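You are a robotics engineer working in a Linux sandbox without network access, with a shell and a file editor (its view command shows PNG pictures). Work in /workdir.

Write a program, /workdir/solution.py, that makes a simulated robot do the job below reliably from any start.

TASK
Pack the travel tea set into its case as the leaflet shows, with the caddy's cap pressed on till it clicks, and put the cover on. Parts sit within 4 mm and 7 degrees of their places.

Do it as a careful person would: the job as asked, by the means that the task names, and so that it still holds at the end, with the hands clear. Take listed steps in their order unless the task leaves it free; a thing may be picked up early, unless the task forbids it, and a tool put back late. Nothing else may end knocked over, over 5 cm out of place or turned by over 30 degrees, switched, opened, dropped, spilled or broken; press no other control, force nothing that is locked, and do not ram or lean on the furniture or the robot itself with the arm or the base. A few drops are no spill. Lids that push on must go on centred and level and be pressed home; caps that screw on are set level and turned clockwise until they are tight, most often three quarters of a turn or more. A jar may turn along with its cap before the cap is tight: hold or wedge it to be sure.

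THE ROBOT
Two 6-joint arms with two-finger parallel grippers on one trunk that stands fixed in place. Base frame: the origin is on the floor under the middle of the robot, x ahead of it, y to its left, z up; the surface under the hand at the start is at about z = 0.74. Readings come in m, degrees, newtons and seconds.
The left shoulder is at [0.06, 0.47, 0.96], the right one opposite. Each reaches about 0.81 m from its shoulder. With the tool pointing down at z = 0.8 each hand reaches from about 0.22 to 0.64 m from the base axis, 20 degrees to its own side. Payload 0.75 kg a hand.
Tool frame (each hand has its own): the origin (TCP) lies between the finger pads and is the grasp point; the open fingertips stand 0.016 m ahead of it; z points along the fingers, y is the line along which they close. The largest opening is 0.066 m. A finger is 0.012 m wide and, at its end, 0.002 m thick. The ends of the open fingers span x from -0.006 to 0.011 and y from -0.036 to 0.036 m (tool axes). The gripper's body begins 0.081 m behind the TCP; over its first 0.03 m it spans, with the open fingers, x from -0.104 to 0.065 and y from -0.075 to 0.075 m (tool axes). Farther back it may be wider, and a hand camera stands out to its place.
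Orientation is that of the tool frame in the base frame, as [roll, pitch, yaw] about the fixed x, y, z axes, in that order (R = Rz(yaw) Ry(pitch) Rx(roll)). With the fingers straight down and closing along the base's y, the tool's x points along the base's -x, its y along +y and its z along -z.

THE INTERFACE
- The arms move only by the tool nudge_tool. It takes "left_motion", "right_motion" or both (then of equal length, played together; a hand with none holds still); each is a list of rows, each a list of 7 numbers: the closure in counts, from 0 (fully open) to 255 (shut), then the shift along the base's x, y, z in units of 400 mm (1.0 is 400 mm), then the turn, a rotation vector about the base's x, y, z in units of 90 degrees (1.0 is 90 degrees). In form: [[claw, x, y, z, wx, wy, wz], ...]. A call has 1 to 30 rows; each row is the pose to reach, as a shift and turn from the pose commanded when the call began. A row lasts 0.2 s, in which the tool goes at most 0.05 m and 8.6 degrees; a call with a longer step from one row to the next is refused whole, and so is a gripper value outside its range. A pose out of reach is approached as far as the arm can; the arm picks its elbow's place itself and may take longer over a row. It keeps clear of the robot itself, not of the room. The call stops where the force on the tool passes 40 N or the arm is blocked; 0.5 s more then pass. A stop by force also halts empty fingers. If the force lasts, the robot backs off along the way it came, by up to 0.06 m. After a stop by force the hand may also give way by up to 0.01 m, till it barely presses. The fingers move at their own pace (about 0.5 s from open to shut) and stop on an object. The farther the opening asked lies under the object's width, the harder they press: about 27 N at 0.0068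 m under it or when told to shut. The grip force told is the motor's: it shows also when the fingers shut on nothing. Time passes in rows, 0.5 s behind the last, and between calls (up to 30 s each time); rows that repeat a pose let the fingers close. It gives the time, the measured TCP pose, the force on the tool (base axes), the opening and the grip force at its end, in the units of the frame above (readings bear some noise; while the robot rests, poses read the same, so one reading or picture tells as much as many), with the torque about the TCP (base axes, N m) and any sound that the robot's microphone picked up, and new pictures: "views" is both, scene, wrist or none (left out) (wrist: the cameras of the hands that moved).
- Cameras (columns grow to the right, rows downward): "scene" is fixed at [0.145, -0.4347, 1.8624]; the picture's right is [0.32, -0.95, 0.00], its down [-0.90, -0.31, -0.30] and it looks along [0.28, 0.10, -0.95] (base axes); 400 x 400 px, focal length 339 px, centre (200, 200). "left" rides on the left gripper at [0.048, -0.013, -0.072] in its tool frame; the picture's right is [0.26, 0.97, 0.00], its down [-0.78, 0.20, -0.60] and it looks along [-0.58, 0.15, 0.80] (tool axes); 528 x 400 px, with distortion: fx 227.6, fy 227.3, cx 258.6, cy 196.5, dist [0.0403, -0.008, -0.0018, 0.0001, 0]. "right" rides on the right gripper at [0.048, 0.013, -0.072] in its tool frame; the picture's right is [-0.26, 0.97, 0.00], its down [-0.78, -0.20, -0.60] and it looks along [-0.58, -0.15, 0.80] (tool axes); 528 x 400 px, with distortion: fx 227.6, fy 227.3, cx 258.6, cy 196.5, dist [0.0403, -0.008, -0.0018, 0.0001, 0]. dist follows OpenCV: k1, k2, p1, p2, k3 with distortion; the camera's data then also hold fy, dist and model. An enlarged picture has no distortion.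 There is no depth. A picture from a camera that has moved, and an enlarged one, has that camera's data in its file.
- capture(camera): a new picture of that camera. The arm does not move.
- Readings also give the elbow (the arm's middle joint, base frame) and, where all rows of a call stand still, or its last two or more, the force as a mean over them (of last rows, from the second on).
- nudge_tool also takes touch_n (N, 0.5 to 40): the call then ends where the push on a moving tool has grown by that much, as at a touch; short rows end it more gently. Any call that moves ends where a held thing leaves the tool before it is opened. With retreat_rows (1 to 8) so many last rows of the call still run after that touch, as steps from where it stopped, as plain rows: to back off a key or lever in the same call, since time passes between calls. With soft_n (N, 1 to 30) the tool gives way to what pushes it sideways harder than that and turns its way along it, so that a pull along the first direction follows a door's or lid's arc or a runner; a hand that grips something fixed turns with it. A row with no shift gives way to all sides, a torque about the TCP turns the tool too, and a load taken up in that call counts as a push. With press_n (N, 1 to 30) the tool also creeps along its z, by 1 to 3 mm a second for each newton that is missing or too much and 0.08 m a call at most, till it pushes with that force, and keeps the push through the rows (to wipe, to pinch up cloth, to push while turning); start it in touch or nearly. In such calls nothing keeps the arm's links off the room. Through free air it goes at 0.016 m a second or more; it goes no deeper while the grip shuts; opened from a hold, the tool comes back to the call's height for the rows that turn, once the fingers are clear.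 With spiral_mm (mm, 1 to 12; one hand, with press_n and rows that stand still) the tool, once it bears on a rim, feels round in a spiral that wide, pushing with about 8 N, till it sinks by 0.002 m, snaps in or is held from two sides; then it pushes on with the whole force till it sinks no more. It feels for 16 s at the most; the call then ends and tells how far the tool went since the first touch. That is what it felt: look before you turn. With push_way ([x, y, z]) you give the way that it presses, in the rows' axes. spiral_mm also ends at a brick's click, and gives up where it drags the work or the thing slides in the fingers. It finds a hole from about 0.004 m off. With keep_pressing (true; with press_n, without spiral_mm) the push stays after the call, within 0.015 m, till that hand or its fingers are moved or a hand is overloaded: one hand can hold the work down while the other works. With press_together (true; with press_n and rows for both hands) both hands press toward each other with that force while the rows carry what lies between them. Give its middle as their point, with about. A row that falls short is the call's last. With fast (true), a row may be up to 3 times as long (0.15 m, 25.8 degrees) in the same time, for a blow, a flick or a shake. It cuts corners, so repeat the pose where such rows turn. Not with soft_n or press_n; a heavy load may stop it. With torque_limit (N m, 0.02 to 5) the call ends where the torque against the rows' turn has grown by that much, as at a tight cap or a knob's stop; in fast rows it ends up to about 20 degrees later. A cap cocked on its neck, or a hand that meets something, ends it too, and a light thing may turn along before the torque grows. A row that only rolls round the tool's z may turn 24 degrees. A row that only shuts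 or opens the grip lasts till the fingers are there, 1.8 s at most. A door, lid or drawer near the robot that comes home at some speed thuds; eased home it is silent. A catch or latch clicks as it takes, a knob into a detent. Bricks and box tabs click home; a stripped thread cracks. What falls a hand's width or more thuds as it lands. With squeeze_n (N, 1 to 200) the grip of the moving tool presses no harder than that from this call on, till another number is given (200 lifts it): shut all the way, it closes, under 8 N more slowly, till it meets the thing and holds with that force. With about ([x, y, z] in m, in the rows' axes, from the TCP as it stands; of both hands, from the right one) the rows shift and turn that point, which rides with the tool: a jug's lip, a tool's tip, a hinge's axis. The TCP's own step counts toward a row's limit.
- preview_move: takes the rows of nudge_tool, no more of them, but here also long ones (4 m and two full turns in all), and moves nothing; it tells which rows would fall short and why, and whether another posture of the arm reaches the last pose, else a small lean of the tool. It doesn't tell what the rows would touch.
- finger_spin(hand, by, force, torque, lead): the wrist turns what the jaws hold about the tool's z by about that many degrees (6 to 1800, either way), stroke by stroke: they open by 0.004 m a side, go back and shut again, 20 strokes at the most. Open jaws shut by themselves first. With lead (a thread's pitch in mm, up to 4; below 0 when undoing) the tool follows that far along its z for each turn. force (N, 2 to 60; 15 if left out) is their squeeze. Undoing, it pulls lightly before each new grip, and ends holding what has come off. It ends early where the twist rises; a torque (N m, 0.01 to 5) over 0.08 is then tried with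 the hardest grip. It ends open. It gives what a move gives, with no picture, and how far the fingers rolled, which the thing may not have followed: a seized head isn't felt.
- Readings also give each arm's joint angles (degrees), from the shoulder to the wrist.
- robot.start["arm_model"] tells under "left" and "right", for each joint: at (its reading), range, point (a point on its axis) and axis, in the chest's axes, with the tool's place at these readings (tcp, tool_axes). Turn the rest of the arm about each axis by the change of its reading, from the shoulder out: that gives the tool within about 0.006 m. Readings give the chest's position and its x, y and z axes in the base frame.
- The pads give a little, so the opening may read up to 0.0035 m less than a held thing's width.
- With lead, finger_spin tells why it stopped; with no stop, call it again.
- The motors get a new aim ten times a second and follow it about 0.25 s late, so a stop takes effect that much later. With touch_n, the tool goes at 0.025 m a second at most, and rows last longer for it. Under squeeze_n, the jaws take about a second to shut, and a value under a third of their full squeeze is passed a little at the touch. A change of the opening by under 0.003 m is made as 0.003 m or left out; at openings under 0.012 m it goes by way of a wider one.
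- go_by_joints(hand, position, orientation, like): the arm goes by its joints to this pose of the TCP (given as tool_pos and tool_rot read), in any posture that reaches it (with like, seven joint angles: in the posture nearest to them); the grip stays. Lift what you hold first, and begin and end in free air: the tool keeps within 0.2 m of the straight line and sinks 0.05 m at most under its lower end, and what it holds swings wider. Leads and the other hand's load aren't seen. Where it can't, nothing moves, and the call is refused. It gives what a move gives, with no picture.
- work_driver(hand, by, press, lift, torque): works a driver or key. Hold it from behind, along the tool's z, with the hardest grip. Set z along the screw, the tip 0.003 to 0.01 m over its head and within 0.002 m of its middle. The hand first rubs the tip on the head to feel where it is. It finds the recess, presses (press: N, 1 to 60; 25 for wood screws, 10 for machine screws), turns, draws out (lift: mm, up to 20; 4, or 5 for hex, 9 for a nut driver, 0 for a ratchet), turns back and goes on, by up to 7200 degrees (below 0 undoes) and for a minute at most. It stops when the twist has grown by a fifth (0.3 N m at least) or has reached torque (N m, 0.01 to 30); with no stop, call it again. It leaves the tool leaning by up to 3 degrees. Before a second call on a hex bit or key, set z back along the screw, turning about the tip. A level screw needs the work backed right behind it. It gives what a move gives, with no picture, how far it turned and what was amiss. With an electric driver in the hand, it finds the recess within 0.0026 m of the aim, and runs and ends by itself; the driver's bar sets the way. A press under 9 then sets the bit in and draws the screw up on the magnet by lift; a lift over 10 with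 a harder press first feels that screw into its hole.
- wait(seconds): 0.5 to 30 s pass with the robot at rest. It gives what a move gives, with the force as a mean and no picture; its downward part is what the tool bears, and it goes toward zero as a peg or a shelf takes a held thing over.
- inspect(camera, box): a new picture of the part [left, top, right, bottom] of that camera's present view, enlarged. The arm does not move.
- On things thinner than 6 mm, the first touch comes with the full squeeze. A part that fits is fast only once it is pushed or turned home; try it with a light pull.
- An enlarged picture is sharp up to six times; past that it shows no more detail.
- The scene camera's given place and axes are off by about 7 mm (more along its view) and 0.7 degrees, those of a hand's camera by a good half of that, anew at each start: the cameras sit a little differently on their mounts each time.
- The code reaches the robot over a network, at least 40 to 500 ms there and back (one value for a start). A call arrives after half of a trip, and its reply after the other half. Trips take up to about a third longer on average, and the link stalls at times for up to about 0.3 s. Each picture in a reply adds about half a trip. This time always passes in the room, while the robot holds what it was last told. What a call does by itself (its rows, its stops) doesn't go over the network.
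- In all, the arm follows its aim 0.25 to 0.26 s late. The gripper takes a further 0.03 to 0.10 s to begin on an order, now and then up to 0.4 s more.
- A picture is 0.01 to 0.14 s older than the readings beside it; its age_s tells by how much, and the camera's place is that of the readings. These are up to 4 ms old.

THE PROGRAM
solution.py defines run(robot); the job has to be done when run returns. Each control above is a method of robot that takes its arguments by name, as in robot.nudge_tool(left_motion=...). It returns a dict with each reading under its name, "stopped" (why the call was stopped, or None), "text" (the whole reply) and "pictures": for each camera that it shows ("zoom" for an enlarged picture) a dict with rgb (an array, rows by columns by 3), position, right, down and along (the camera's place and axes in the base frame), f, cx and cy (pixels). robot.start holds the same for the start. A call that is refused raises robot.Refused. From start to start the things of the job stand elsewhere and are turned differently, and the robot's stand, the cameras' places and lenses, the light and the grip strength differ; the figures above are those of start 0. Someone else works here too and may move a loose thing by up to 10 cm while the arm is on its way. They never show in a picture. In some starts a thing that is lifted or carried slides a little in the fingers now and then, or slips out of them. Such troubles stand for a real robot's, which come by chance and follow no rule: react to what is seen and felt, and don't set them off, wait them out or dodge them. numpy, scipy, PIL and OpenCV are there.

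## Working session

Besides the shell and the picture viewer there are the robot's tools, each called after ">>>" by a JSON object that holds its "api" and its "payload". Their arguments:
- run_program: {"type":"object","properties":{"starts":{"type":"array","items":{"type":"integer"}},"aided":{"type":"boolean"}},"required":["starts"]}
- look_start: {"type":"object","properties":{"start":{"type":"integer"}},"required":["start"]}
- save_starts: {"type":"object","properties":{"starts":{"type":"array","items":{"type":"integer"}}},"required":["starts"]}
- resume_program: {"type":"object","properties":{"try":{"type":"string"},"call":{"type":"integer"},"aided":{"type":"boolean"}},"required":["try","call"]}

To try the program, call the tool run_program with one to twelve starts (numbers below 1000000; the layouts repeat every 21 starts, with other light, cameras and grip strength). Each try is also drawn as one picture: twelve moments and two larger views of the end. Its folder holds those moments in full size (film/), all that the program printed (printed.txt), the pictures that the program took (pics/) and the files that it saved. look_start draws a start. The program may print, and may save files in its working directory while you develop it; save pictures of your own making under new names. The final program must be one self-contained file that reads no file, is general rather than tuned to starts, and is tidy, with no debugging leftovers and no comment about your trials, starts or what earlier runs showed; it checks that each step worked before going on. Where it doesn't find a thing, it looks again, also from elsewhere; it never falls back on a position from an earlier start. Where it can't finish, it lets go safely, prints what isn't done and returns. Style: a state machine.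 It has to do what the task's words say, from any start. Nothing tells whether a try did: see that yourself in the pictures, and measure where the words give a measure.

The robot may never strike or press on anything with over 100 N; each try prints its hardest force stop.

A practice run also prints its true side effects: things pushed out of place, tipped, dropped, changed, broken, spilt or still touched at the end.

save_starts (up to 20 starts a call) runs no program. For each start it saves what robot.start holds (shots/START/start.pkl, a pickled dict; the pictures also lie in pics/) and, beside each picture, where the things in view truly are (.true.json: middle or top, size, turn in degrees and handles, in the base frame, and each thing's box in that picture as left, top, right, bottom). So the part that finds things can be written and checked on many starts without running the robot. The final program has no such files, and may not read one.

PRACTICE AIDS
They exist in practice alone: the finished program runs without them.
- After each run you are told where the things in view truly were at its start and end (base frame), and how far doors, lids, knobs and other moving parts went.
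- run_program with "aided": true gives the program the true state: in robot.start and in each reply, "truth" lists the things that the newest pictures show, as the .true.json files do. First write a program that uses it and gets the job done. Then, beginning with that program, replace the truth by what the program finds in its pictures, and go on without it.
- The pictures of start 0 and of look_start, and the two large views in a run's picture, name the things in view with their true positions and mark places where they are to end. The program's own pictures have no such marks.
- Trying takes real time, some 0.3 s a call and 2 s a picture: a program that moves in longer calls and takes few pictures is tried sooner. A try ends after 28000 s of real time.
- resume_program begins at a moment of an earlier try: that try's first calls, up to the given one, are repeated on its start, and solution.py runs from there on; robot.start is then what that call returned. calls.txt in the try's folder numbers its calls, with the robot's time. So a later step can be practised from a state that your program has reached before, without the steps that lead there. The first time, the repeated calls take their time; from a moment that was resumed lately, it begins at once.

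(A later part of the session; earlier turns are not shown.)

View /workdir/out/m1.png

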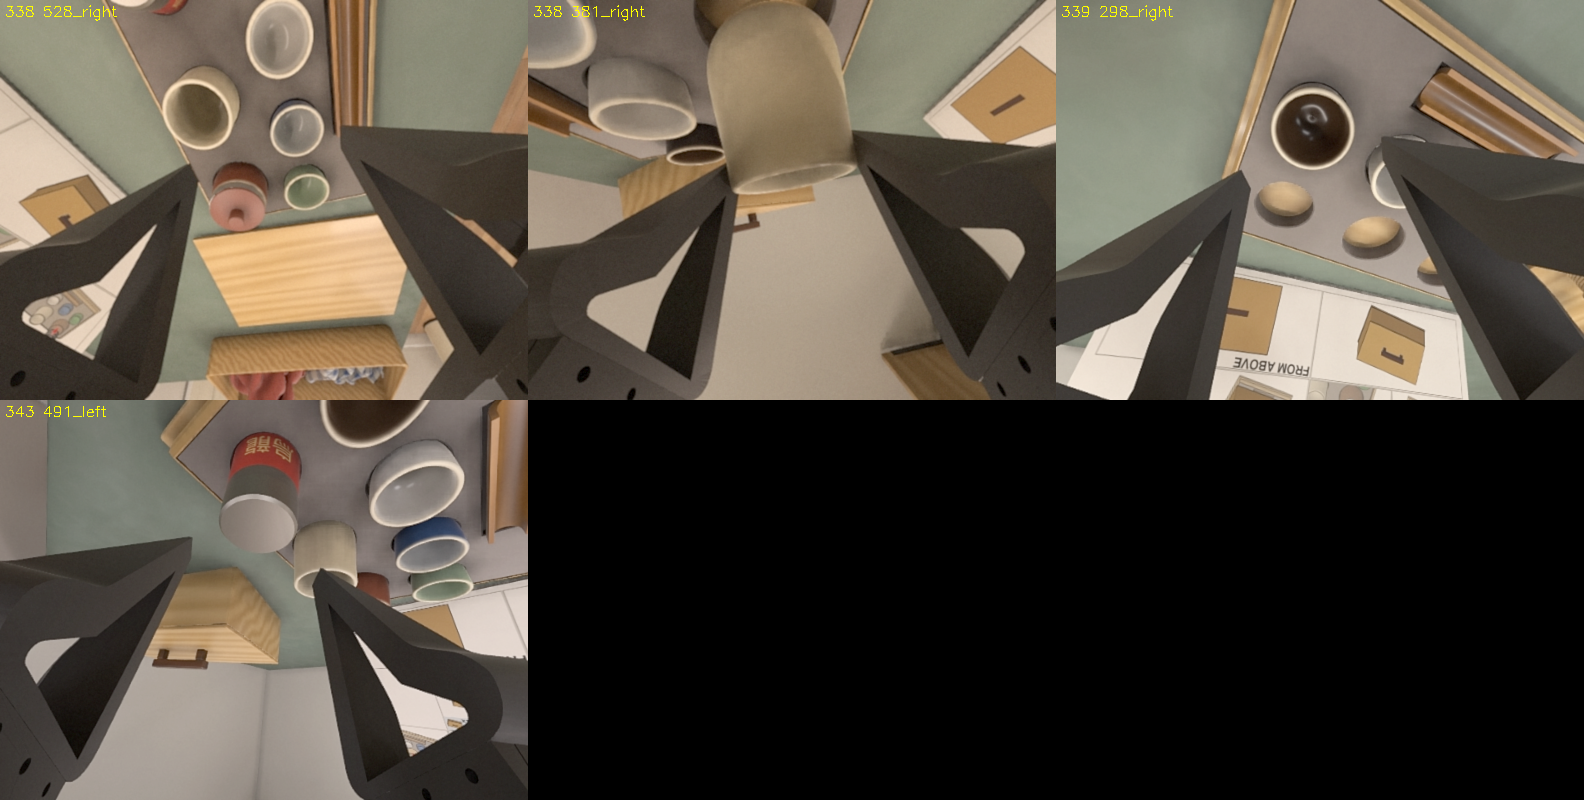

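```bash
cd /workdir && for f in tools/z3.py tools/z4.py tools/z5.py tools/z6.py tools/z7.py tools/lg.py tools/dev.py build.py exp/devrun.py; do echo "#### $f"; cat $f; done
```

```text
#### tools/z3.py
# z3.py RUNDIR first last [step] [cols]: montage of hand pictures
from dev import *
d=sys.argv[1]; fs=sorted(glob.glob(f'../runs/{d}/pics/*t.png'),key=lambda f:int(os.path.basename(f).split('_')[0]))
fs=[f for f in fs if int(sys.argv[2])<=int(os.path.basename(f).split('_')[0])<=int(sys.argv[3])][::int(sys.argv[4]) if len(sys.argv)>4 else 1]
ims=[]
for f in fs:
    im=np.uint8(255*(cv2.imread(f)[0:260,110:430,::-1]/255.)**.7).copy(); cv2.putText(im,os.path.basename(f)[:-4],(4,16),0,.5,(255,255,0),1); ims.append(im)
save('../out/m1.png',mont(ims,int(sys.argv[5]) if len(sys.argv)>5 else 5))
#### tools/z4.py
from dev import *
import json
def fshot(f,width=.062):
    j=json.load(open(f[:-4]+'.json')); j['rgb']=cv2.imread(f)[...,::-1].copy(); s=1 if 'left' in f else -1
    class A: pass
    a=A(); a.given_base=a.base=pose(None,(.06,s*.47,.96)); a.width=width; a.offset=np.zeros(6)
    a.given_mount=a.mount=camera_pose(dict(right=[s*.26,.97,0],down=[-.78,s*.2,-.6],along=[-.58,s*.15,.8],position=[.048,-s*.013,-.072]))
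    sh=Shot(a,j); sh.rgb=j['rgb']; sh.mask_fingers(); return sh
def at(sh,u,v,z):
    d=sh.camera[:3,:3]@np.r_[(np.array([u,v])-sh.centre)/sh.focal,1]; return sh.camera[:3,3]+d*(z-sh.camera[2,3])/d[2]
if __name__=='__main__':
    cap=PARTS['cap']; ims=[]
    for n,u,v in ((457,256,117),(460,253,146),(525,252,123),(537,252,134)):
        sh=fshot(f'../runs/034_start336/pics/{n}_right.png'); best=None
        for z in (.74,.75,.76,.77,.78):
            T=pose(turn(0,np.pi),at(sh,u,v,z)); m=Shape(cap.pieces,[circle(20.4,-.3,56),circle(22.7,-.3,56)],[(0,56,-1,20)])
            f=Fit([sh],m,T,spread(4,3)); f=Fit([sh],m,f.T,spread(1,2))
            if best is None or f.support>best.support: best=f
        T=best.T; print(n,best.support,T[:3,3],lean(T)/DEG)
        S=6; im=cv2.resize(np.uint8(255*(sh.rgb/255.)**.7),None,fx=S,fy=S,interpolation=cv2.INTER_CUBIC)
        for c,col in ((circle(20.4,-.3,40),(255,0,255)),(circle(22.7,-.3,40),(0,255,255)),(circle(20.4,14.5,40),(255,0,0))):
            for q in sh.pixels(apply(inv(sh.camera)@T,c[:,:3])): cv2.circle(im,tuple(int(x) for x in np.round((q+.5)*S-.5)),2,col,-1)
        ims.append(im[(v-65)*S:(v+45)*S,(u-55)*S:(u+55)*S])
    save('../out/m1.png',mont(ims,2))
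#### tools/z5.py
from lg import *
from z4 import fshot,at
cap=PARTS['cap']
def shade(shot,T):
    if apply(inv(T),shot.camera[:3,3])[2]>8*MM: T=T@pose(turn(0,np.pi),15.7*MM*UP)
    eye=apply(inv(T),shot.camera[:3,3]); a=np.arctan2(eye[1],eye[0])+np.pi+np.linspace(-1,1,15)*50*DEG
    def val(r,z):
        P=apply(T,np.c_[r*np.cos(a),r*np.sin(a),z+0*a]*MM); ok=shot.shows(P)
        return np.where(ok,read(shot.colour,shot.pixels(apply(inv(shot.camera),P)))[:,0],np.nan)
    w,m,r=val(20.4,7),val(3,0),val(21.4,-.3)
    return np.nanmedian(m-w),np.nanmedian(r-w),np.isfinite(w).sum(),np.arccos(abs(unit(eye)[2]))/DEG
if __name__=='__main__':
  if sys.argv[1]=='inv':
    fs=sorted(glob.glob('../runs/034_start336/pics/*t.png'),key=lambda f:int(os.path.basename(f).split('_')[0]))
    for f in [f for f in fs if 456<int(os.path.basename(f).split('_')[0])<800]:
        sh=fshot(f); best=None
        for by in (0,.03,.055,.075):
            c=apply(sh.tool,np.array([PAD_X*MM,0,.011+by])); T=pose(None,c-.01*UP)
            ft=Fit([sh],cap,T,spread(5,3)); ft=Fit([sh],cap,ft.T,spread(2,2))
            if best is None or ft.merit>best[0].merit: best=ft,by
        if best[0].support>.6: print(os.path.basename(f),best[1],'%.2f'%best[0].support,np.array(shade(sh,best[0].T)))
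  else:
    out=[]
    for d in sorted(glob.glob('../runs/02[3-9]*/log.pkl')+glob.glob('../runs/030*/log.pkl')):
        d=d.split('/')[2]; R=Run(d)
        for k in R.snaps:
            if k[0]!='look' or k[1] not in R.files: continue
            focus,data=R.snaps[k]
            if focus not in('cap','case',None): continue
            try: j=thaw(data)
            except Exception: break
            held=j.name=='cap' and j.grip is not None
            if not(held or focus=='cap'): continue
            j,focus,shot=R.look(k[1]); b=j.scene.bodies['cap']
            T=shot.tool@inv(j.grip) if held else b.T
            f=Fit([shot],cap,T,spread(3,2),j.scene.others('cap'))
            if f.support>.6: out.append((d,k[1],held,f.support,lean(f.T)/DEG,*shade(shot,f.T)))
    pickle.dump(out,open('../out/capshade.pkl','wb'))
    for held in (0,1):
        v=np.array([o[3:] for o in out if o[2]==held]); print(held,len(v)); print(np.nanpercentile(v,[0,1,5,50,95,99,100],axis=0))
    for o in sorted(out,key=lambda o:-np.nan_to_num(o[5]))[:14]: print(o[:3],np.array(o[3:]))
#### tools/z6.py
from lg import *
R=Run('028_start211'); k=[k for k in R.snaps if k[0]=='state' and k[2]=='select']
j=next(j for j in (thaw(R.snaps[x]) for x in k) if 'caddy' in j.done and len(j.done)==8); S=j.scene; cap=PARTS['cap']
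def show(l): return None if l is None else '%.1f %s tilt %.0f/%.0f goal %s'%(l.cost,l.arm.hand,180-lean(l.take)/DEG,180-lean(l.leave)/DEG,'seat' if l.goal is None else (l.goal[:3,3].round(2),round(lean(l.goal)/DEG)))
for x,y in ((.5,.17),(.58,.05),(.35,.0),(.65,.2),(.33,.3),(.4,-.45)):
    S.enter('cap',overturned(cap,S.flat('cap',pose(None,(x,y,.75)))))
    for n in range(4):
        t=time.time(); l=plan(S,j.arms,'cap'); print((x,y),n,show(l),'%.0fs'%(time.time()-t))
        if l is None or l.goal is None: break
        S.enter('cap',l.goal)
#### tools/z7.py
from lg import *
# all looks of run 035 in which the cap is truly lying or upturned and not held
rows=[]
for d in sorted(glob.glob('../runs/035*')):
    d=os.path.basename(d); R=Run(d)
    for k in R.snaps:
        if k[0]!='look' or k[1] not in R.files: continue
        t=[t for t in R.truth(k[1]) or [] if NAMES.get(t['name'])=='cap']
        if not t or t[0]['tilt']<45: continue
        j=thaw(R.snaps[k][1])
        if j.grip is not None and j.name=='cap': continue
        rows.append((d,k[1],t[0]))
print(len(rows),rows[0][2]); pickle.dump(rows,open('../out/caprows.pkl','wb'))
ims=[]; runs={}
for d,i,t in rows:
    R=runs.setdefault(d,None) or Run(d); runs[d]=R; j,f,sh=R.look(i); c=np.array(t['centre']); P=apply(inv(sh.camera),c); u,v=sh.pixels(P)
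    if not sh.shows(c[None])[0] or norm(P)>.33: continue
    h=int(228*.042/P[2]); im=cv2.getRectSubPix(sh.rgb,(2*h,2*h),(float(u),float(v))); im=np.uint8(255*(cv2.resize(im,(160,160),interpolation=cv2.INTER_CUBIC)/255.)**.7)
    cv2.putText(im,'%s %d %d'%(d[9:],i,t['tilt']),(2,12),0,.45,(255,255,0),1); ims.append(im)
print(len(ims)); save('../out/m1.png',mont(ims[::max(1,len(ims)//60)][:70],10))
#### tools/lg.py
import sys,pickle,glob,io,json,os; from dev import *
def rundir(run): return f'/workdir/runs/{run}' if os.path.isdir(f'/workdir/runs/{run}') else sorted(glob.glob(f'/workdir/runs/{run}*'))[0]
def load(run): return pickle.load(open(rundir(run)+'/log.pkl','rb'))
def thaw(data):
    class U(pickle.Unpickler):
        def find_class(s,m,n): return Exception if n=='Refused' else super().find_class(m,n)
        def persistent_load(s,k):
            a,b=k.split(':'); return SHAPES.get(b) if a=='shape' else getattr(sol,b) if a=='class' else None
    j=U(io.BytesIO(data)).load(); S=j.scene
    if S.packed: S.shapes=dict(SHAPES); S.shapes['case']=S.bodies['case'].shape=filled(S.packed)
    return j
class Run:
    def __init__(s,run):
        s.dir=rundir(run); s.log,s.snaps=load(run)
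        fs=sorted(glob.glob(s.dir+'/pics/*.png'),key=lambda f:int(os.path.basename(f).split('_')[0]))
        fs=[f for f in fs if not os.path.basename(f).startswith('000')]
        s.files=dict(zip([i for i,e in enumerate(s.log) if e['name']=='capture'],fs))
    def picture(s,i):
        p=dict(list(s.log[i]['out']['pictures'].values())[0]); p['rgb']=cv2.imread(s.files[i])[...,::-1].copy(); return p
    def look(s,i):
        "job before look i, its focus, and the (masked) shot"
        focus,data=s.snaps['look',i]; job=thaw(data); p=s.picture(i); shot=Shot(job.arm,p); shot.rgb=p['rgb']; shot.play=job.arm.play.copy(); shot.mask_fingers()
        return job,focus,shot
    def state(s,i,name=None): return thaw(next(v for k,v in s.snaps.items() if k[0]=='state' and k[1]==i and name in (None,k[2])))
    def truth(s,i): return s.log[i]['out'].get('truth')
def crop(shot,bodies,box=None,S=2.0,others=()):
    im=cv2.resize(shot.rgb,None,fx=S,fy=S,interpolation=cv2.INTER_CUBIC); im=np.uint8(255*(im/255.)**.8)
    for k,b in enumerate(bodies):
        for u in shot.edges(b.shape,b.T,others)[0]: cv2.circle(im,tuple(int(x) for x in np.round((u+.5)*S-.5)),1,[(255,0,255),(0,255,255),(0,255,0)][k%3],-1)
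    return im if box is None else im[int(box[1]*S):int(box[3]*S),int(box[0]*S):int(box[2]*S)]
if __name__=='__main__':
    log,snaps=load(sys.argv[1]); a,b=int(sys.argv[2]),int(sys.argv[3])
    for i in range(a,min(b+1,len(log))):
        e=log[i]; o=e['out']
        if e['name']!='nudge_tool': print(i,e['name'],e['tag']); continue
        h='left' if 'left_motion' in e['args'] else 'right'; r=np.array(e['args'][h+'_motion'])
        print(i,e['tag'][:8],h[0],len(r),'d',(r[-1,1:4]*400).round(0),(r[-1,4:]*90).round(0),'p',(np.array(o[h+'_tool_pos'])*1e3).round(1),'q',np.array(o[h+'_joint angles'])[[0,1,3,4,5,6]].round(0),'f',np.array(o[h+'_contact_force']).round(0),'w%.1f'%(o[h+'_grip_width']*1e3),'STOP' if o['stopped'] else '',o.get('heard',''))
#### tools/dev.py
import sys,pickle,glob,time; sys.path[:0]=['/workdir','/workdir/tools']
import build
import os
_t='/tmp/sol_%d.py'%os.getpid(); _f=open(_t,'w'); _f.write(build.source()); _f.close(); os.replace(_t,'/workdir/tools/sol.py')
from sol import *
import sol
from mont import mont,save
np.set_printoptions(suppress=True,linewidth=170,precision=2)
def loadlog(run): return pickle.load(open(sorted(glob.glob(f'/workdir/runs/{run}*/log.pkl'))[0],'rb'))
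def dots(v,pts,im=None,col=(255,0,255),S=2):
    if im is None: im=cv2.resize(v.rgb,None,fx=S,fy=S,interpolation=cv2.INTER_CUBIC)
    for u in pts: cv2.circle(im,tuple(int(x) for x in np.round((u+.5)*S-.5)),1,col,-1)
    return im
def logs(): return sorted(glob.glob('/workdir/runs/010*')+glob.glob('/workdir/runs/015*'))
def survey(d):
    log=pickle.load(open(d+'/log.pkl','rb'))
    class R: start=log[0]['out']
    arms={h:Arm(R,h) for h in HANDS}; shots=[]; tr={}
    for e in log:
        for t in e['out'].get('truth') or []:
            tr.setdefault((t['name'],tuple(np.round(t['centre'],2))),t)
        if e['name']=='nudge_tool':
            for a in arms.values(): a.reply=e['out']
        if e['name']=='capture' and e['args']['camera'] in HANDS:
            h=e['args']['camera']; shots.append(Shot(arms[h],e["out"]["pictures"][h])); shots[-1].rgb=e["out"]["pictures"][h]["rgb"]
    return arms,shots,list(tr.values())
def draw(s,bodies,S=1.5,im=None,col=(255,0,255)):
    if im is None: im=cv2.resize(s.rgb,None,fx=S,fy=S,interpolation=cv2.INTER_CUBIC)
    for b in bodies:
        e=s.edges(b.shape,b.T,[o for o in bodies if o is not b])[0] if len(b.shape.edges) or b.shape.outlines else np.concatenate([s.pixels(apply(inv(s.camera)@b.T,p[0])) for p in b.shape.patches])
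        for u in e: cv2.circle(im,tuple(int(x) for x in np.round((u+.5)*S-.5)),int(S>2.5 or len(b.shape.edges)+len(b.shape.outlines)==0),col,-1)
    return im
NAMES={'fitted tea case':'case','clay brewing pot':'pot','sharing pitcher':'pitcher','sealed travel caddy':'caddy','steel infuser':'infuser','clay pot lid':'lid','bamboo tea scoop':'scoop','bamboo case cover':'cover','travel caddy cap':'cap','tea ware board':'board','bamboo washing basket':'basket','travel tea set leaflet':'leaflet'}
def shape_of(n): return PARTS.get(n) or dict(case=CASE,cover=COVER,board=BOARD,basket=BASKET,leaflet=LEAFLET)[n]
def tbodies(tr):
    out={}; cups=['green cup','blue cup','white cup','black cup']
    for t in tr:
        n=NAMES.get(t['name']) or (cups.pop(0) if t['name']=='tasting cup' and cups else None)
        if not n or n in out: continue
        b=Body(n,shape_of(n),pose(turn(2,(t['yaw']+(90 if n in('basket','leaflet') else 0))*DEG),np.array(t['centre'])-[0,0,t['size'][2]/2])); b.tilt=t['tilt']; b.centre=np.array(t['centre']); b.half=t['size'][2]/2
        if b.tilt==0: b.T[2,3]=t['foot_top_z'][0]
        out[n]=b
    return out
def fit_fingers(M,s):
    f=max((Fit([s],s.fingers,s.camera@inv(m),spread(6,.45)) for m in (s.arm.mount,s.arm.given_mount)),key=lambda f:f.support)
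    if f.support>.75: f.information=f.information*.2; M.add(s,None,f); M.solve(2)
    return f.support
def calibrated(d):
    arms,shots,tr=survey(d); B=tbodies(tr); A,P,T=pickle.load(open('/workdir/out/tcal.pkl','rb'))[d]
    for h in HANDS: arms[h].offset,arms[h].mount,arms[h].base=A[h]
    for s,p in zip(shots,P): s.play=p; s.mask_fingers()
    for n,b in B.items(): b.T=T[n]
    return arms,shots,B
#### build.py
import glob,sys
def source(extra=()): return ''.join(open(f).read() for f in sorted(glob.glob('/workdir/src/*.py'))+list(extra))
if __name__=='__main__':
    # python build.py            -> the final program;   python build.py dev "stops=0, until='scoop'"  -> with the harness
    s=source()
    if len(sys.argv)>1: s+='DEVCFG = dict(%s)\n'%''.join(sys.argv[2:])+open('/workdir/exp/devrun.py').read()
    open('/workdir/solution.py','w').write(s.rstrip()+'\n'); compile(s,'solution','exec'); print(len(s.splitlines()),'lines')
#### exp/devrun.py


# ======== development harness
import pickle, time, traceback, copy, os
np.set_printoptions(suppress=True, precision=1, linewidth=200)
DEV = dict(blocked=6, stops=2, calls=1000, cpu=500, wall=2400, until=None, quiet=False)
DEV.update(DEVCFG)
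class Abort(Exception): pass
NAMES = {'fitted tea case':'case','clay brewing pot':'pot','sharing pitcher':'pitcher','sealed travel caddy':'caddy','steel infuser':'infuser','clay pot lid':'lid','bamboo tea scoop':'scoop','bamboo case cover':'cover','travel caddy cap':'cap','tea ware board':'board'}
class Logged:
    def __init__(s, robot):
        s.robot, s.start, s.Refused, s.log, s.tag, s.truth, s.stops, s.t0, s.c0 = robot, robot.start, robot.Refused, [], "", [], 0, time.time(), time.process_time()
        s.log.append(dict(name="start", tag="", args={}, out=dict(robot.start)))
    def __getattr__(s, name):
        def call(**k):
            o = getattr(s.robot, name)(**k); d = dict(o)
            d["pictures"] = {c: {a: b for a, b in p.items() if a != "rgb"} for c, p in (o.get("pictures") or {}).items()}
            s.log.append(dict(name=name, tag=s.tag, args=k, out=d))
            if name == "capture": s.truth = o.get("truth") or []
            s.stops += bool(o.get("stopped") and "left the" not in o["stopped"])
            for line in o["text"].splitlines():
                if not line.startswith(("left_", "right_", "left joints", "right joints", "clock", "chest", "head", "taken", "truth", "stops so")): print("   TEXT", len(s.log) - 1, line[:130])
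            if s.stops > DEV["stops"] or len(s.log) > DEV["calls"] or time.process_time() - s.c0 > DEV["cpu"] or time.time() - s.t0 > DEV["wall"]: raise Abort()
            return o
        return call
def snapshot(job):
    rs = [(a.robot, a.reply) for a in job.arms]
    for a in job.arms: a.robot, a.reply = None, {k: v for k, v in a.reply.items() if k not in ("pictures", "truth")}
    import io
    class P(pickle.Pickler):
        def persistent_id(s, o):
            if isinstance(o, Shape): return "shape:" + next((n for n, v in SHAPES.items() if v is o), "case")
            if isinstance(o, type) and o.__module__ == Job.__module__: return "class:" + o.__name__
            if isinstance(o, Shot): return "shot:"
        def reducer_override(s, o):
            if type(o).__module__ == Job.__module__ and not isinstance(o, type): return object.__new__, (type(o),), o.__dict__
            return NotImplemented
    f = io.BytesIO(); P(f).dump(job)
    for a, (r, y) in zip(job.arms, rs): a.robot, a.reply = r, y
    return f.getvalue()
def terr(robot, name, T):
    c = apply(T, SHAPES[name].middle)
    ts = [t for t in robot.truth if NAMES.get(t["name"]) == name or ("cup" in name and t["name"] == "tasting cup")]
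    if not ts: return "-"
    t = min(ts, key=lambda t: norm(np.array(t["centre"]) - c))
    return "%s tilt %.0f/%s" % ((c - t["centre"]) / MM, lean(T) / DEG, t["tilt"]) + ("" if SHAPES[name].round else " yaw %.1f" % ((heading(T) / DEG - t["yaw"] + 90) % 180 - 90))
def run(robot):
    import contextlib
    with open("trace.txt", "w", buffering=1) as f, contextlib.redirect_stdout(f): run_(robot)
    lines = open("trace.txt").read().splitlines()
    print("\n".join(l[:250] for l in lines[-2:]))
def run_(robot):
    robot = Logged(robot); job = Job(robot); snaps = {}
    out = []
    look0 = Job.look
    def look(s, focus=None, *a, **k):
        snaps["look", len(robot.log)] = (focus, snapshot(s))
        r = look0(s, focus, *a, **k); B = s.scene.bodies; F = r[1]
        print("   look %d: %d seen%s" % (len(robot.log) - 1, len(F), " LOST %s" % s.scene.lost if s.scene.lost else ""),
              "| %s %s %s" % (focus, "%.2f" % F[focus].support if focus in F else "UNSEEN", terr(robot, focus, B[focus].T)) if focus else "",
              "| held %.2f %s grip %s" % (F[s.name].support if s.name in F else -1, terr(robot, s.name, s.arm.tool @ inv(s.grip)), log6(inv(s.leg.grip) @ s.grip) / [MM, MM, MM, DEG, DEG, DEG]) if s.grip is not None else "")
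        return r
    Job.look = look
    straight0, init0 = Arm.straight, Blocked.__init__
    def straight(s, T, *a, **k):
        straight0(s, T, *a, **k); s.miss = (s.tool - T)[:3, 3] / MM
        if robot.tag in ("set_down", "press", "insert"): print("      %d miss" % (len(robot.log) - 1), s.miss, "f", np.array(s.reply[s.hand + "_contact_force"]), "gap %.1f" % (job.gap() / MM) if job.grip is not None else "")
    Arm.straight = straight
    def init(s, *a): print("   BLOCKED", len(robot.log) - 1, str(a)[:80], [f.name for f in traceback.extract_stack()[-6:-1]]); init0(s, *a)
    Blocked.__init__ = init
    rng = np.random.default_rng(int(abs(robot.start["left_tool_pos"][0] + 3 * robot.start["right_tool_pos"][2] + robot.start["pictures"]["left"]["f"]) * 1e5) + DEV.get("seed", 0))
    if DEV.get("steps"): STEPS[:] = DEV["steps"]
    todo = {n: rng.choice(DEV.get("modes", ["lift", "lift", "way", "goal", "seat"])) for n in DEV.get("drop", ())}
    carry0 = Job.carry
    def carry(s):
        mode = todo.get(s.name)
        if mode is None or (mode == "seat" and not s.parent): return carry0(s)
        del todo[s.name]
        s.lift(); s.look()
        if mode != "lift":
            A, B = s.arm.tool, raised(s.aim(0.0), s.cloud())
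            s.travel(between(A, B, 10)[rng.integers(2, 9) if mode == "way" else 9])
        for _ in range(30):
            a, tilt = rng.uniform(0, 2 * np.pi), rng.uniform(*DEV.get("tilt", (5, 50))) * DEG * (0.15 if s.name == "cover" else 1)
            c = apply(s.arm.tool @ inv(s.grip), s.body.shape.middle)
            T = raised(pose(None, c) @ exp6(np.r_[0, 0, 0, tilt * np.cos(a), tilt * np.sin(a), 0]) @ pose(None, -c) @ s.arm.tool, s.cloud())
            if strain(s.arm, T) < 8 and clearance(T[None], s.cloud(), s.scene.others(s.name))[0] > 0.005: s.arm.straight(T); break
        else: tilt = 0
        s.arm.grip(OPEN); robot.wait(seconds=1.5); robot.capture(camera="scene")
        ts = [t for t in robot.truth if NAMES.get(t["name"]) == s.name]
        print("   DROP %d %s %s let go at %s tilt %.0f ->" % (len(robot.log) - 1, s.name, mode, np.round(apply(s.arm.tool @ inv(s.grip), s.body.shape.middle), 3).tolist(), tilt / DEG), [(t["centre"], t["tilt"]) for t in ts])
        raise Blocked("injected")
    Job.carry = carry
    G = globals(); plan0, way0, select0 = G["plan"], G["other_way_up"], Job.select
    flip = dict(phase=0 if DEV.get("flip") else 2, mode=rng.choice(DEV.get("flip") or [0]))
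    def way(shot, T):
        r = way0(shot, T); print("   WAY", r, "lean %.0f" % (lean(T) / DEG), "phase", flip["phase"])
        return r and flip["phase"] != 1
    def select(s):
        b = s.scene.bodies.get("cap")
        if flip["phase"] == 0 and "caddy" in s.done and b is not None and "cap" not in s.scene.lost:
            flip["phase"] = 1; s.scene.enter("cap", overturned(b.shape, b.T)); print("   FLIP begins", flip["mode"])
        elif flip["phase"] == 1 and (lean(b.T) < (10 if flip["mode"] == "over" else 110) * DEG or s.tries["cap"] > 6):
            flip["phase"] = 2; s.scene.put("cap", s.scene.flat("cap", b.T)); s.scene.lost.add("cap"); s.tries["cap"] = 1; robot.capture(camera="scene")
            print("   FLIPPED", len(robot.log) - 1, [(t["centre"], t["tilt"]) for t in robot.truth if NAMES.get(t["name"]) == "cap"])
        return select0(s)
    G["plan"] = lambda scene, arms, name, aside=False: plan0(scene, arms, name, aside or name == "cap" and flip["phase"] == 1)
    G["other_way_up"], Job.select = way, select
    state = job.survey
    try:
        while state:
            robot.tag = state.__name__; snaps["state", len(robot.log) - 1, state.__name__] = snapshot(job)
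            a = job.arm
            if state.__name__ == "approach":
                g = job.leg; print("== %s %s cost %.1f tilt %.0f/%.0f %s" % (job.name, g.arm.hand, g.cost, 180 - lean(g.take) / DEG, 180 - lean(g.leave) / DEG, "seat" if g.goal is None else np.round(g.goal[:3, 3], 3).tolist()),
                                   "t=%.0f cpu=%.0f wall=%.0f" % (max(a.reply["clock"] for a in job.arms), time.process_time() - robot.c0, time.time() - robot.t0))
            elif state.__name__ not in ("select", "grasp", "check"):
                print("%d %s %s" % (len(robot.log) - 1, state.__name__, job.name), "w=%.1f f=%s" % (a.width / MM, np.array(a.reply[a.hand + "_contact_force"])))
            if DEV["until"] in job.done or job.tries["blocked"] > DEV["blocked"]: break
            state = job.step(state)
    except Exception:
        print(traceback.format_exc()[-900:])
    Job.look, Arm.straight, Blocked.__init__, Job.carry = look0, straight0, init0, carry0
    G["plan"], G["other_way_up"], Job.select = plan0, way0, select0
    pickle.dump((robot.log, snaps), open("log.pkl", "wb"))
    print("END calls=%d t=%.0f cpu=%.0f wall=%.0f" % (len(robot.log), max(a.reply["clock"] for a in job.arms), time.process_time() - robot.c0, time.time() - robot.t0), "left:", [n for n in SEATS if n not in job.done], {k: v for k, v in job.tries.items() if k not in SEATS and k != "survey" and v or v > 2})
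```

```bash
cd /workdir && cat src/e_arm.py; nproc; free -g; df -h . | tail -1
```

```text
# ---------------------------------------------------------------- moving an arm

OPEN = 0.066
FRICTION = np.array([0.33, 0.66, 0.43, 0.1, 0.08, 0.3]) * DEG
SAG = np.array([2.75, 1.5, 3.0]) * DEG
SCATTER = spread(0.5, 0.12)


class Blocked(Exception):
    """An arm cannot go where it is meant to."""


class Arm:
    """One arm. It rests off its aim by a pose offset, by its sag, and by a friction band against
    each joint's last motion. A Kalman filter learns the three, and every row makes up for them."""

    def __init__(self, robot, hand):
        self.robot, self.hand, self.reply = robot, hand, robot.start
        start = robot.start
        shoulder = start["chest position"] + np.array(start["arm_model"][hand]["point"][1]) @ start["chest axes"]
        self.given_base = self.base = pose(None, shoulder)
        self.side = 1 if hand == "left" else -1
        self.given_mount = inv(self.reading) @ camera_pose(start["pictures"][hand])
        self.mount, self.offset, self.play = self.given_mount, np.zeros(6), np.zeros(6)
        self.claw, self.heard, self.shunned = 0.0, "", []
        self._restart(sagged=True)

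    @property
    def reading(self):
        """Where the robot says the tool is."""
        rotation = Rotation.from_euler("xyz", self.reply[self.hand + "_tool_rot"], degrees=True)
        return pose(rotation.as_matrix(), self.reply[self.hand + "_tool_pos"])

    @property
    def q(self):
        """The joint angles that go with the reading."""
        return joints(self.given_base, self.reading)

    @property
    def tool(self):
        """Where the tool truly is."""
        return chain(self.base, self.q + self.offset + self.play)[0]

    @property
    def width(self):
        return self.reply[self.hand + "_grip_width"]

    @property
    def push(self):
        """The force with which the tool presses down, friction included."""
        return self.reply[self.hand + "_contact_force"][2]

    def solve(self, T):
        """True joint angles for true tool poses, and whether the arm can take them with ease."""
        q = joints(self.base, T)
        return q, np.all((np.minimum(q, q - self.offset) > JOINT_LOW) & (q - self.offset < JOINT_HIGH), axis=-1)

    def drawn_in(self, T, margin=4 * MM):
        """Tool poses eased into reach: set steeper where the wrist would be nearly straight,
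        and drawn toward the shoulder till they leave a margin."""
        waist, _, _, roll, pitch, _ = np.moveaxis(joints(self.base, T), -1, 0)
        steeper = 0.6 * np.maximum(19 * DEG - pitch * np.sign(np.cos(roll) + 0.5), 0)
        T = pose(turn(2, waist) @ turn(1, steeper) @ turn(2, -waist) @ T[..., :3, :3], T[..., :3, 3])
        wrist = T[..., :3, 3] - HAND_LENGTH * T[..., :3, 2] - self.base[:3, 3]
        excess = norm(wrist[..., :2], axis=-1) - np.sqrt(np.maximum((REACH - margin) ** 2 - wrist[..., 2] ** 2, 0))
        return shifted(T, -np.maximum(excess, 0)[..., None] * unit(wrist * [1, 1, 0]))

    def _restart(self, sagged):
        """Begin the filter anew, with the aim taken from the readings."""
        self.lag = np.r_[np.zeros(6), FRICTION, SAG]
        self.lag_doubt = np.diag(np.r_[spread(3, 1.0), 0.2 * FRICTION + 0.02 * DEG, 0.3 * SAG] ** 2)
        self.aim = self.q - sagged * self._slopes(self.q, np.zeros(6))[0] @ self.lag

    def _slopes(self, q, way):
        """How the joints' lag depends on the filter's state, and on a change of the tool's pose."""
        T, axes, points = chain(self.given_base, np.maximum(q, JOINT_LOW - JOINT_SLACK))
        by_pose = inv(twists(axes, points, T))
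        lever = np.cross(axes, T[:3, 3] - 0.12 * T[:3, 2] - points)[:, 2]
        sag = -lever[:, None] * np.eye(4)[[3, 0, 1, 2, 2, 3], :3]
        return np.c_[by_pose[:, :3] @ T[:3, :3].T, by_pose[:, 3:], -np.diag(way), sag], by_pose

    def _send(self, aims):
        """Play joint aims as rows."""
        targets, last = [], chain(self.given_base, self.aim)[0]
        for T in chain(self.given_base, aims)[0]:
            step = log6(inv(last) @ T)
            targets += list(between(last, T, int(max(norm(step[:3]) / 0.048, norm(step[3:]) / (8.2 * DEG))) + 1))
            last = T
        for batch in np.array_split(np.array(targets), (len(targets) + 20) // 21):
            base = chain(self.given_base, self.aim)[0]
            rotvec = Rotation.from_matrix(batch[:, :3, :3] @ base[:3, :3].T).as_rotvec(degrees=True)
            rows = np.c_[np.full(len(batch), self.claw), (batch[:, :3, 3] - base[:3, 3]) / 0.4, rotvec / 90]
            self.reply = self.robot.nudge_tool(**{self.hand + "_motion": rows.tolist()})
            self.aim = joints(self.given_base, batch[-1])
            self.heard += str(self.reply.get("heard", ""))
            if self.reply["stopped"] or "out of reach" in self.reply["text"]:
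                self._restart(sagged=not self.reply["stopped"])
                raise Blocked(self.reply["stopped"] or "out of reach")

    def _learn(self, H, by_pose, lag):
        """Correct the filter by the lag measured at some joints. A wild reading counts for less."""
        error = lag - H @ self.lag
        doubt = H @ self.lag_doubt @ H.T + by_pose * SCATTER ** 2 @ by_pose.T + (0.04 * DEG) ** 2 * np.eye(len(H))
        gain = self.lag_doubt @ H.T @ inv(doubt) / max(1.0, np.sqrt(error @ inv(doubt) @ error / 40))
        self.lag = self.lag + gain @ error
        self.lag_doubt -= gain @ H @ self.lag_doubt

    def follow(self, path, learn=np.inf):
        """Go through true joint angles, one row each. An end that is too high by learn or more
        is put down to a contact, and does not teach the filter."""
        path = np.asarray(path) - self.offset - self.play
        if (path < np.minimum(JOINT_LOW - JOINT_SLACK, self.q - DEG)).any() or (path > JOINT_HIGH + JOINT_SLACK).any():
            raise Blocked("out of reach")
        here, way, aims, before = self.q, np.zeros(6), [], self.reading
        for q in path:
            moves = np.abs(q - here) > 0.05 * DEG
            way, here = np.where(moves, np.sign(q - here), way), np.where(moves, q, here)
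            slopes, by_pose = self._slopes(here, way)
            aims.append(here - slopes @ self.lag)
        wanted, aimed = chain(self.given_base, np.array([path, aims]))[0][..., :3, 3]
        if norm(aimed - wanted, axis=1).max() > 0.06:
            self._restart(sagged=True)
            raise Blocked("the arm lags too far")
        self._send(np.array(aims + aims[-1:] * 2))
        travel = min(norm(log6(inv(before) @ self.reading) * [1, 1, 1, 0.2, 0.2, 0.2]), 0.3)
        self.lag_doubt[:6, :6] += np.diag(spread(0.1 + 3 * travel, 0.02 + 0.6 * travel) ** 2)
        if way.any() and max(self.reading[2, 3] - wanted[-1, 2], 0) < learn:
            self._learn(slopes[way != 0], by_pose[way != 0], (self.q - self.aim)[way != 0])

    def straight(self, T, step=0.012, learn=np.inf):
        """Go along a straight line to a true tool pose."""
        way = log6(inv(self.tool) @ T)
        count = int(max(norm(way[:3]) / step, norm(way[3:]) / (5 * DEG))) + 1
        self.follow(self.solve(between(self.tool, T, count))[0], learn)

    def settle(self, T, within, learn=np.inf):
        """Go to a true tool pose, and try again while it is missed. Returns the last miss."""
        for _ in range(4):
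            self.straight(T, 0.008, learn)
            miss = log6(inv(self.tool) @ T)
            if (self.tool - T)[2, 3] >= learn or norm(miss[:3] * [1, 1, 0.5]) < within and norm(miss[3:]) < 0.8 * DEG:
                break
        return norm(miss[:3])

    def grip(self, width):
        """Open the fingers to a width, or shut them (width 0)."""
        self.claw = float(np.clip(255 * (1 - width / OPEN), 0, 255))
        self._send(np.array([self.aim] * 2))

    def look(self):
        """A new shot from this hand's camera."""
        reply = self.robot.capture(camera=self.hand)
        self.heard += str(reply.get("heard", ""))
        return Shot(self, reply["pictures"][self.hand])


2
               total        used        free      shared  buff/cache   available
Mem:               3           0           3           0           0           3
Swap:              0           0           0
/dev/vda        252G   15G   67G  18% /
```

```bash
cd /workdir/tools && time python z7.py
```

```text
170 {'name': 'travel caddy cap', 'centre': [0.306, -0.151, 0.763], 'size': [0.046, 0.046, 0.016], 'yaw': 179.0, 'tilt': 90, 'foot_top_z': [0.737, 0.789]}
68
real	0m6.786s
user	0m6.631s
sys	0m0.312s
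```

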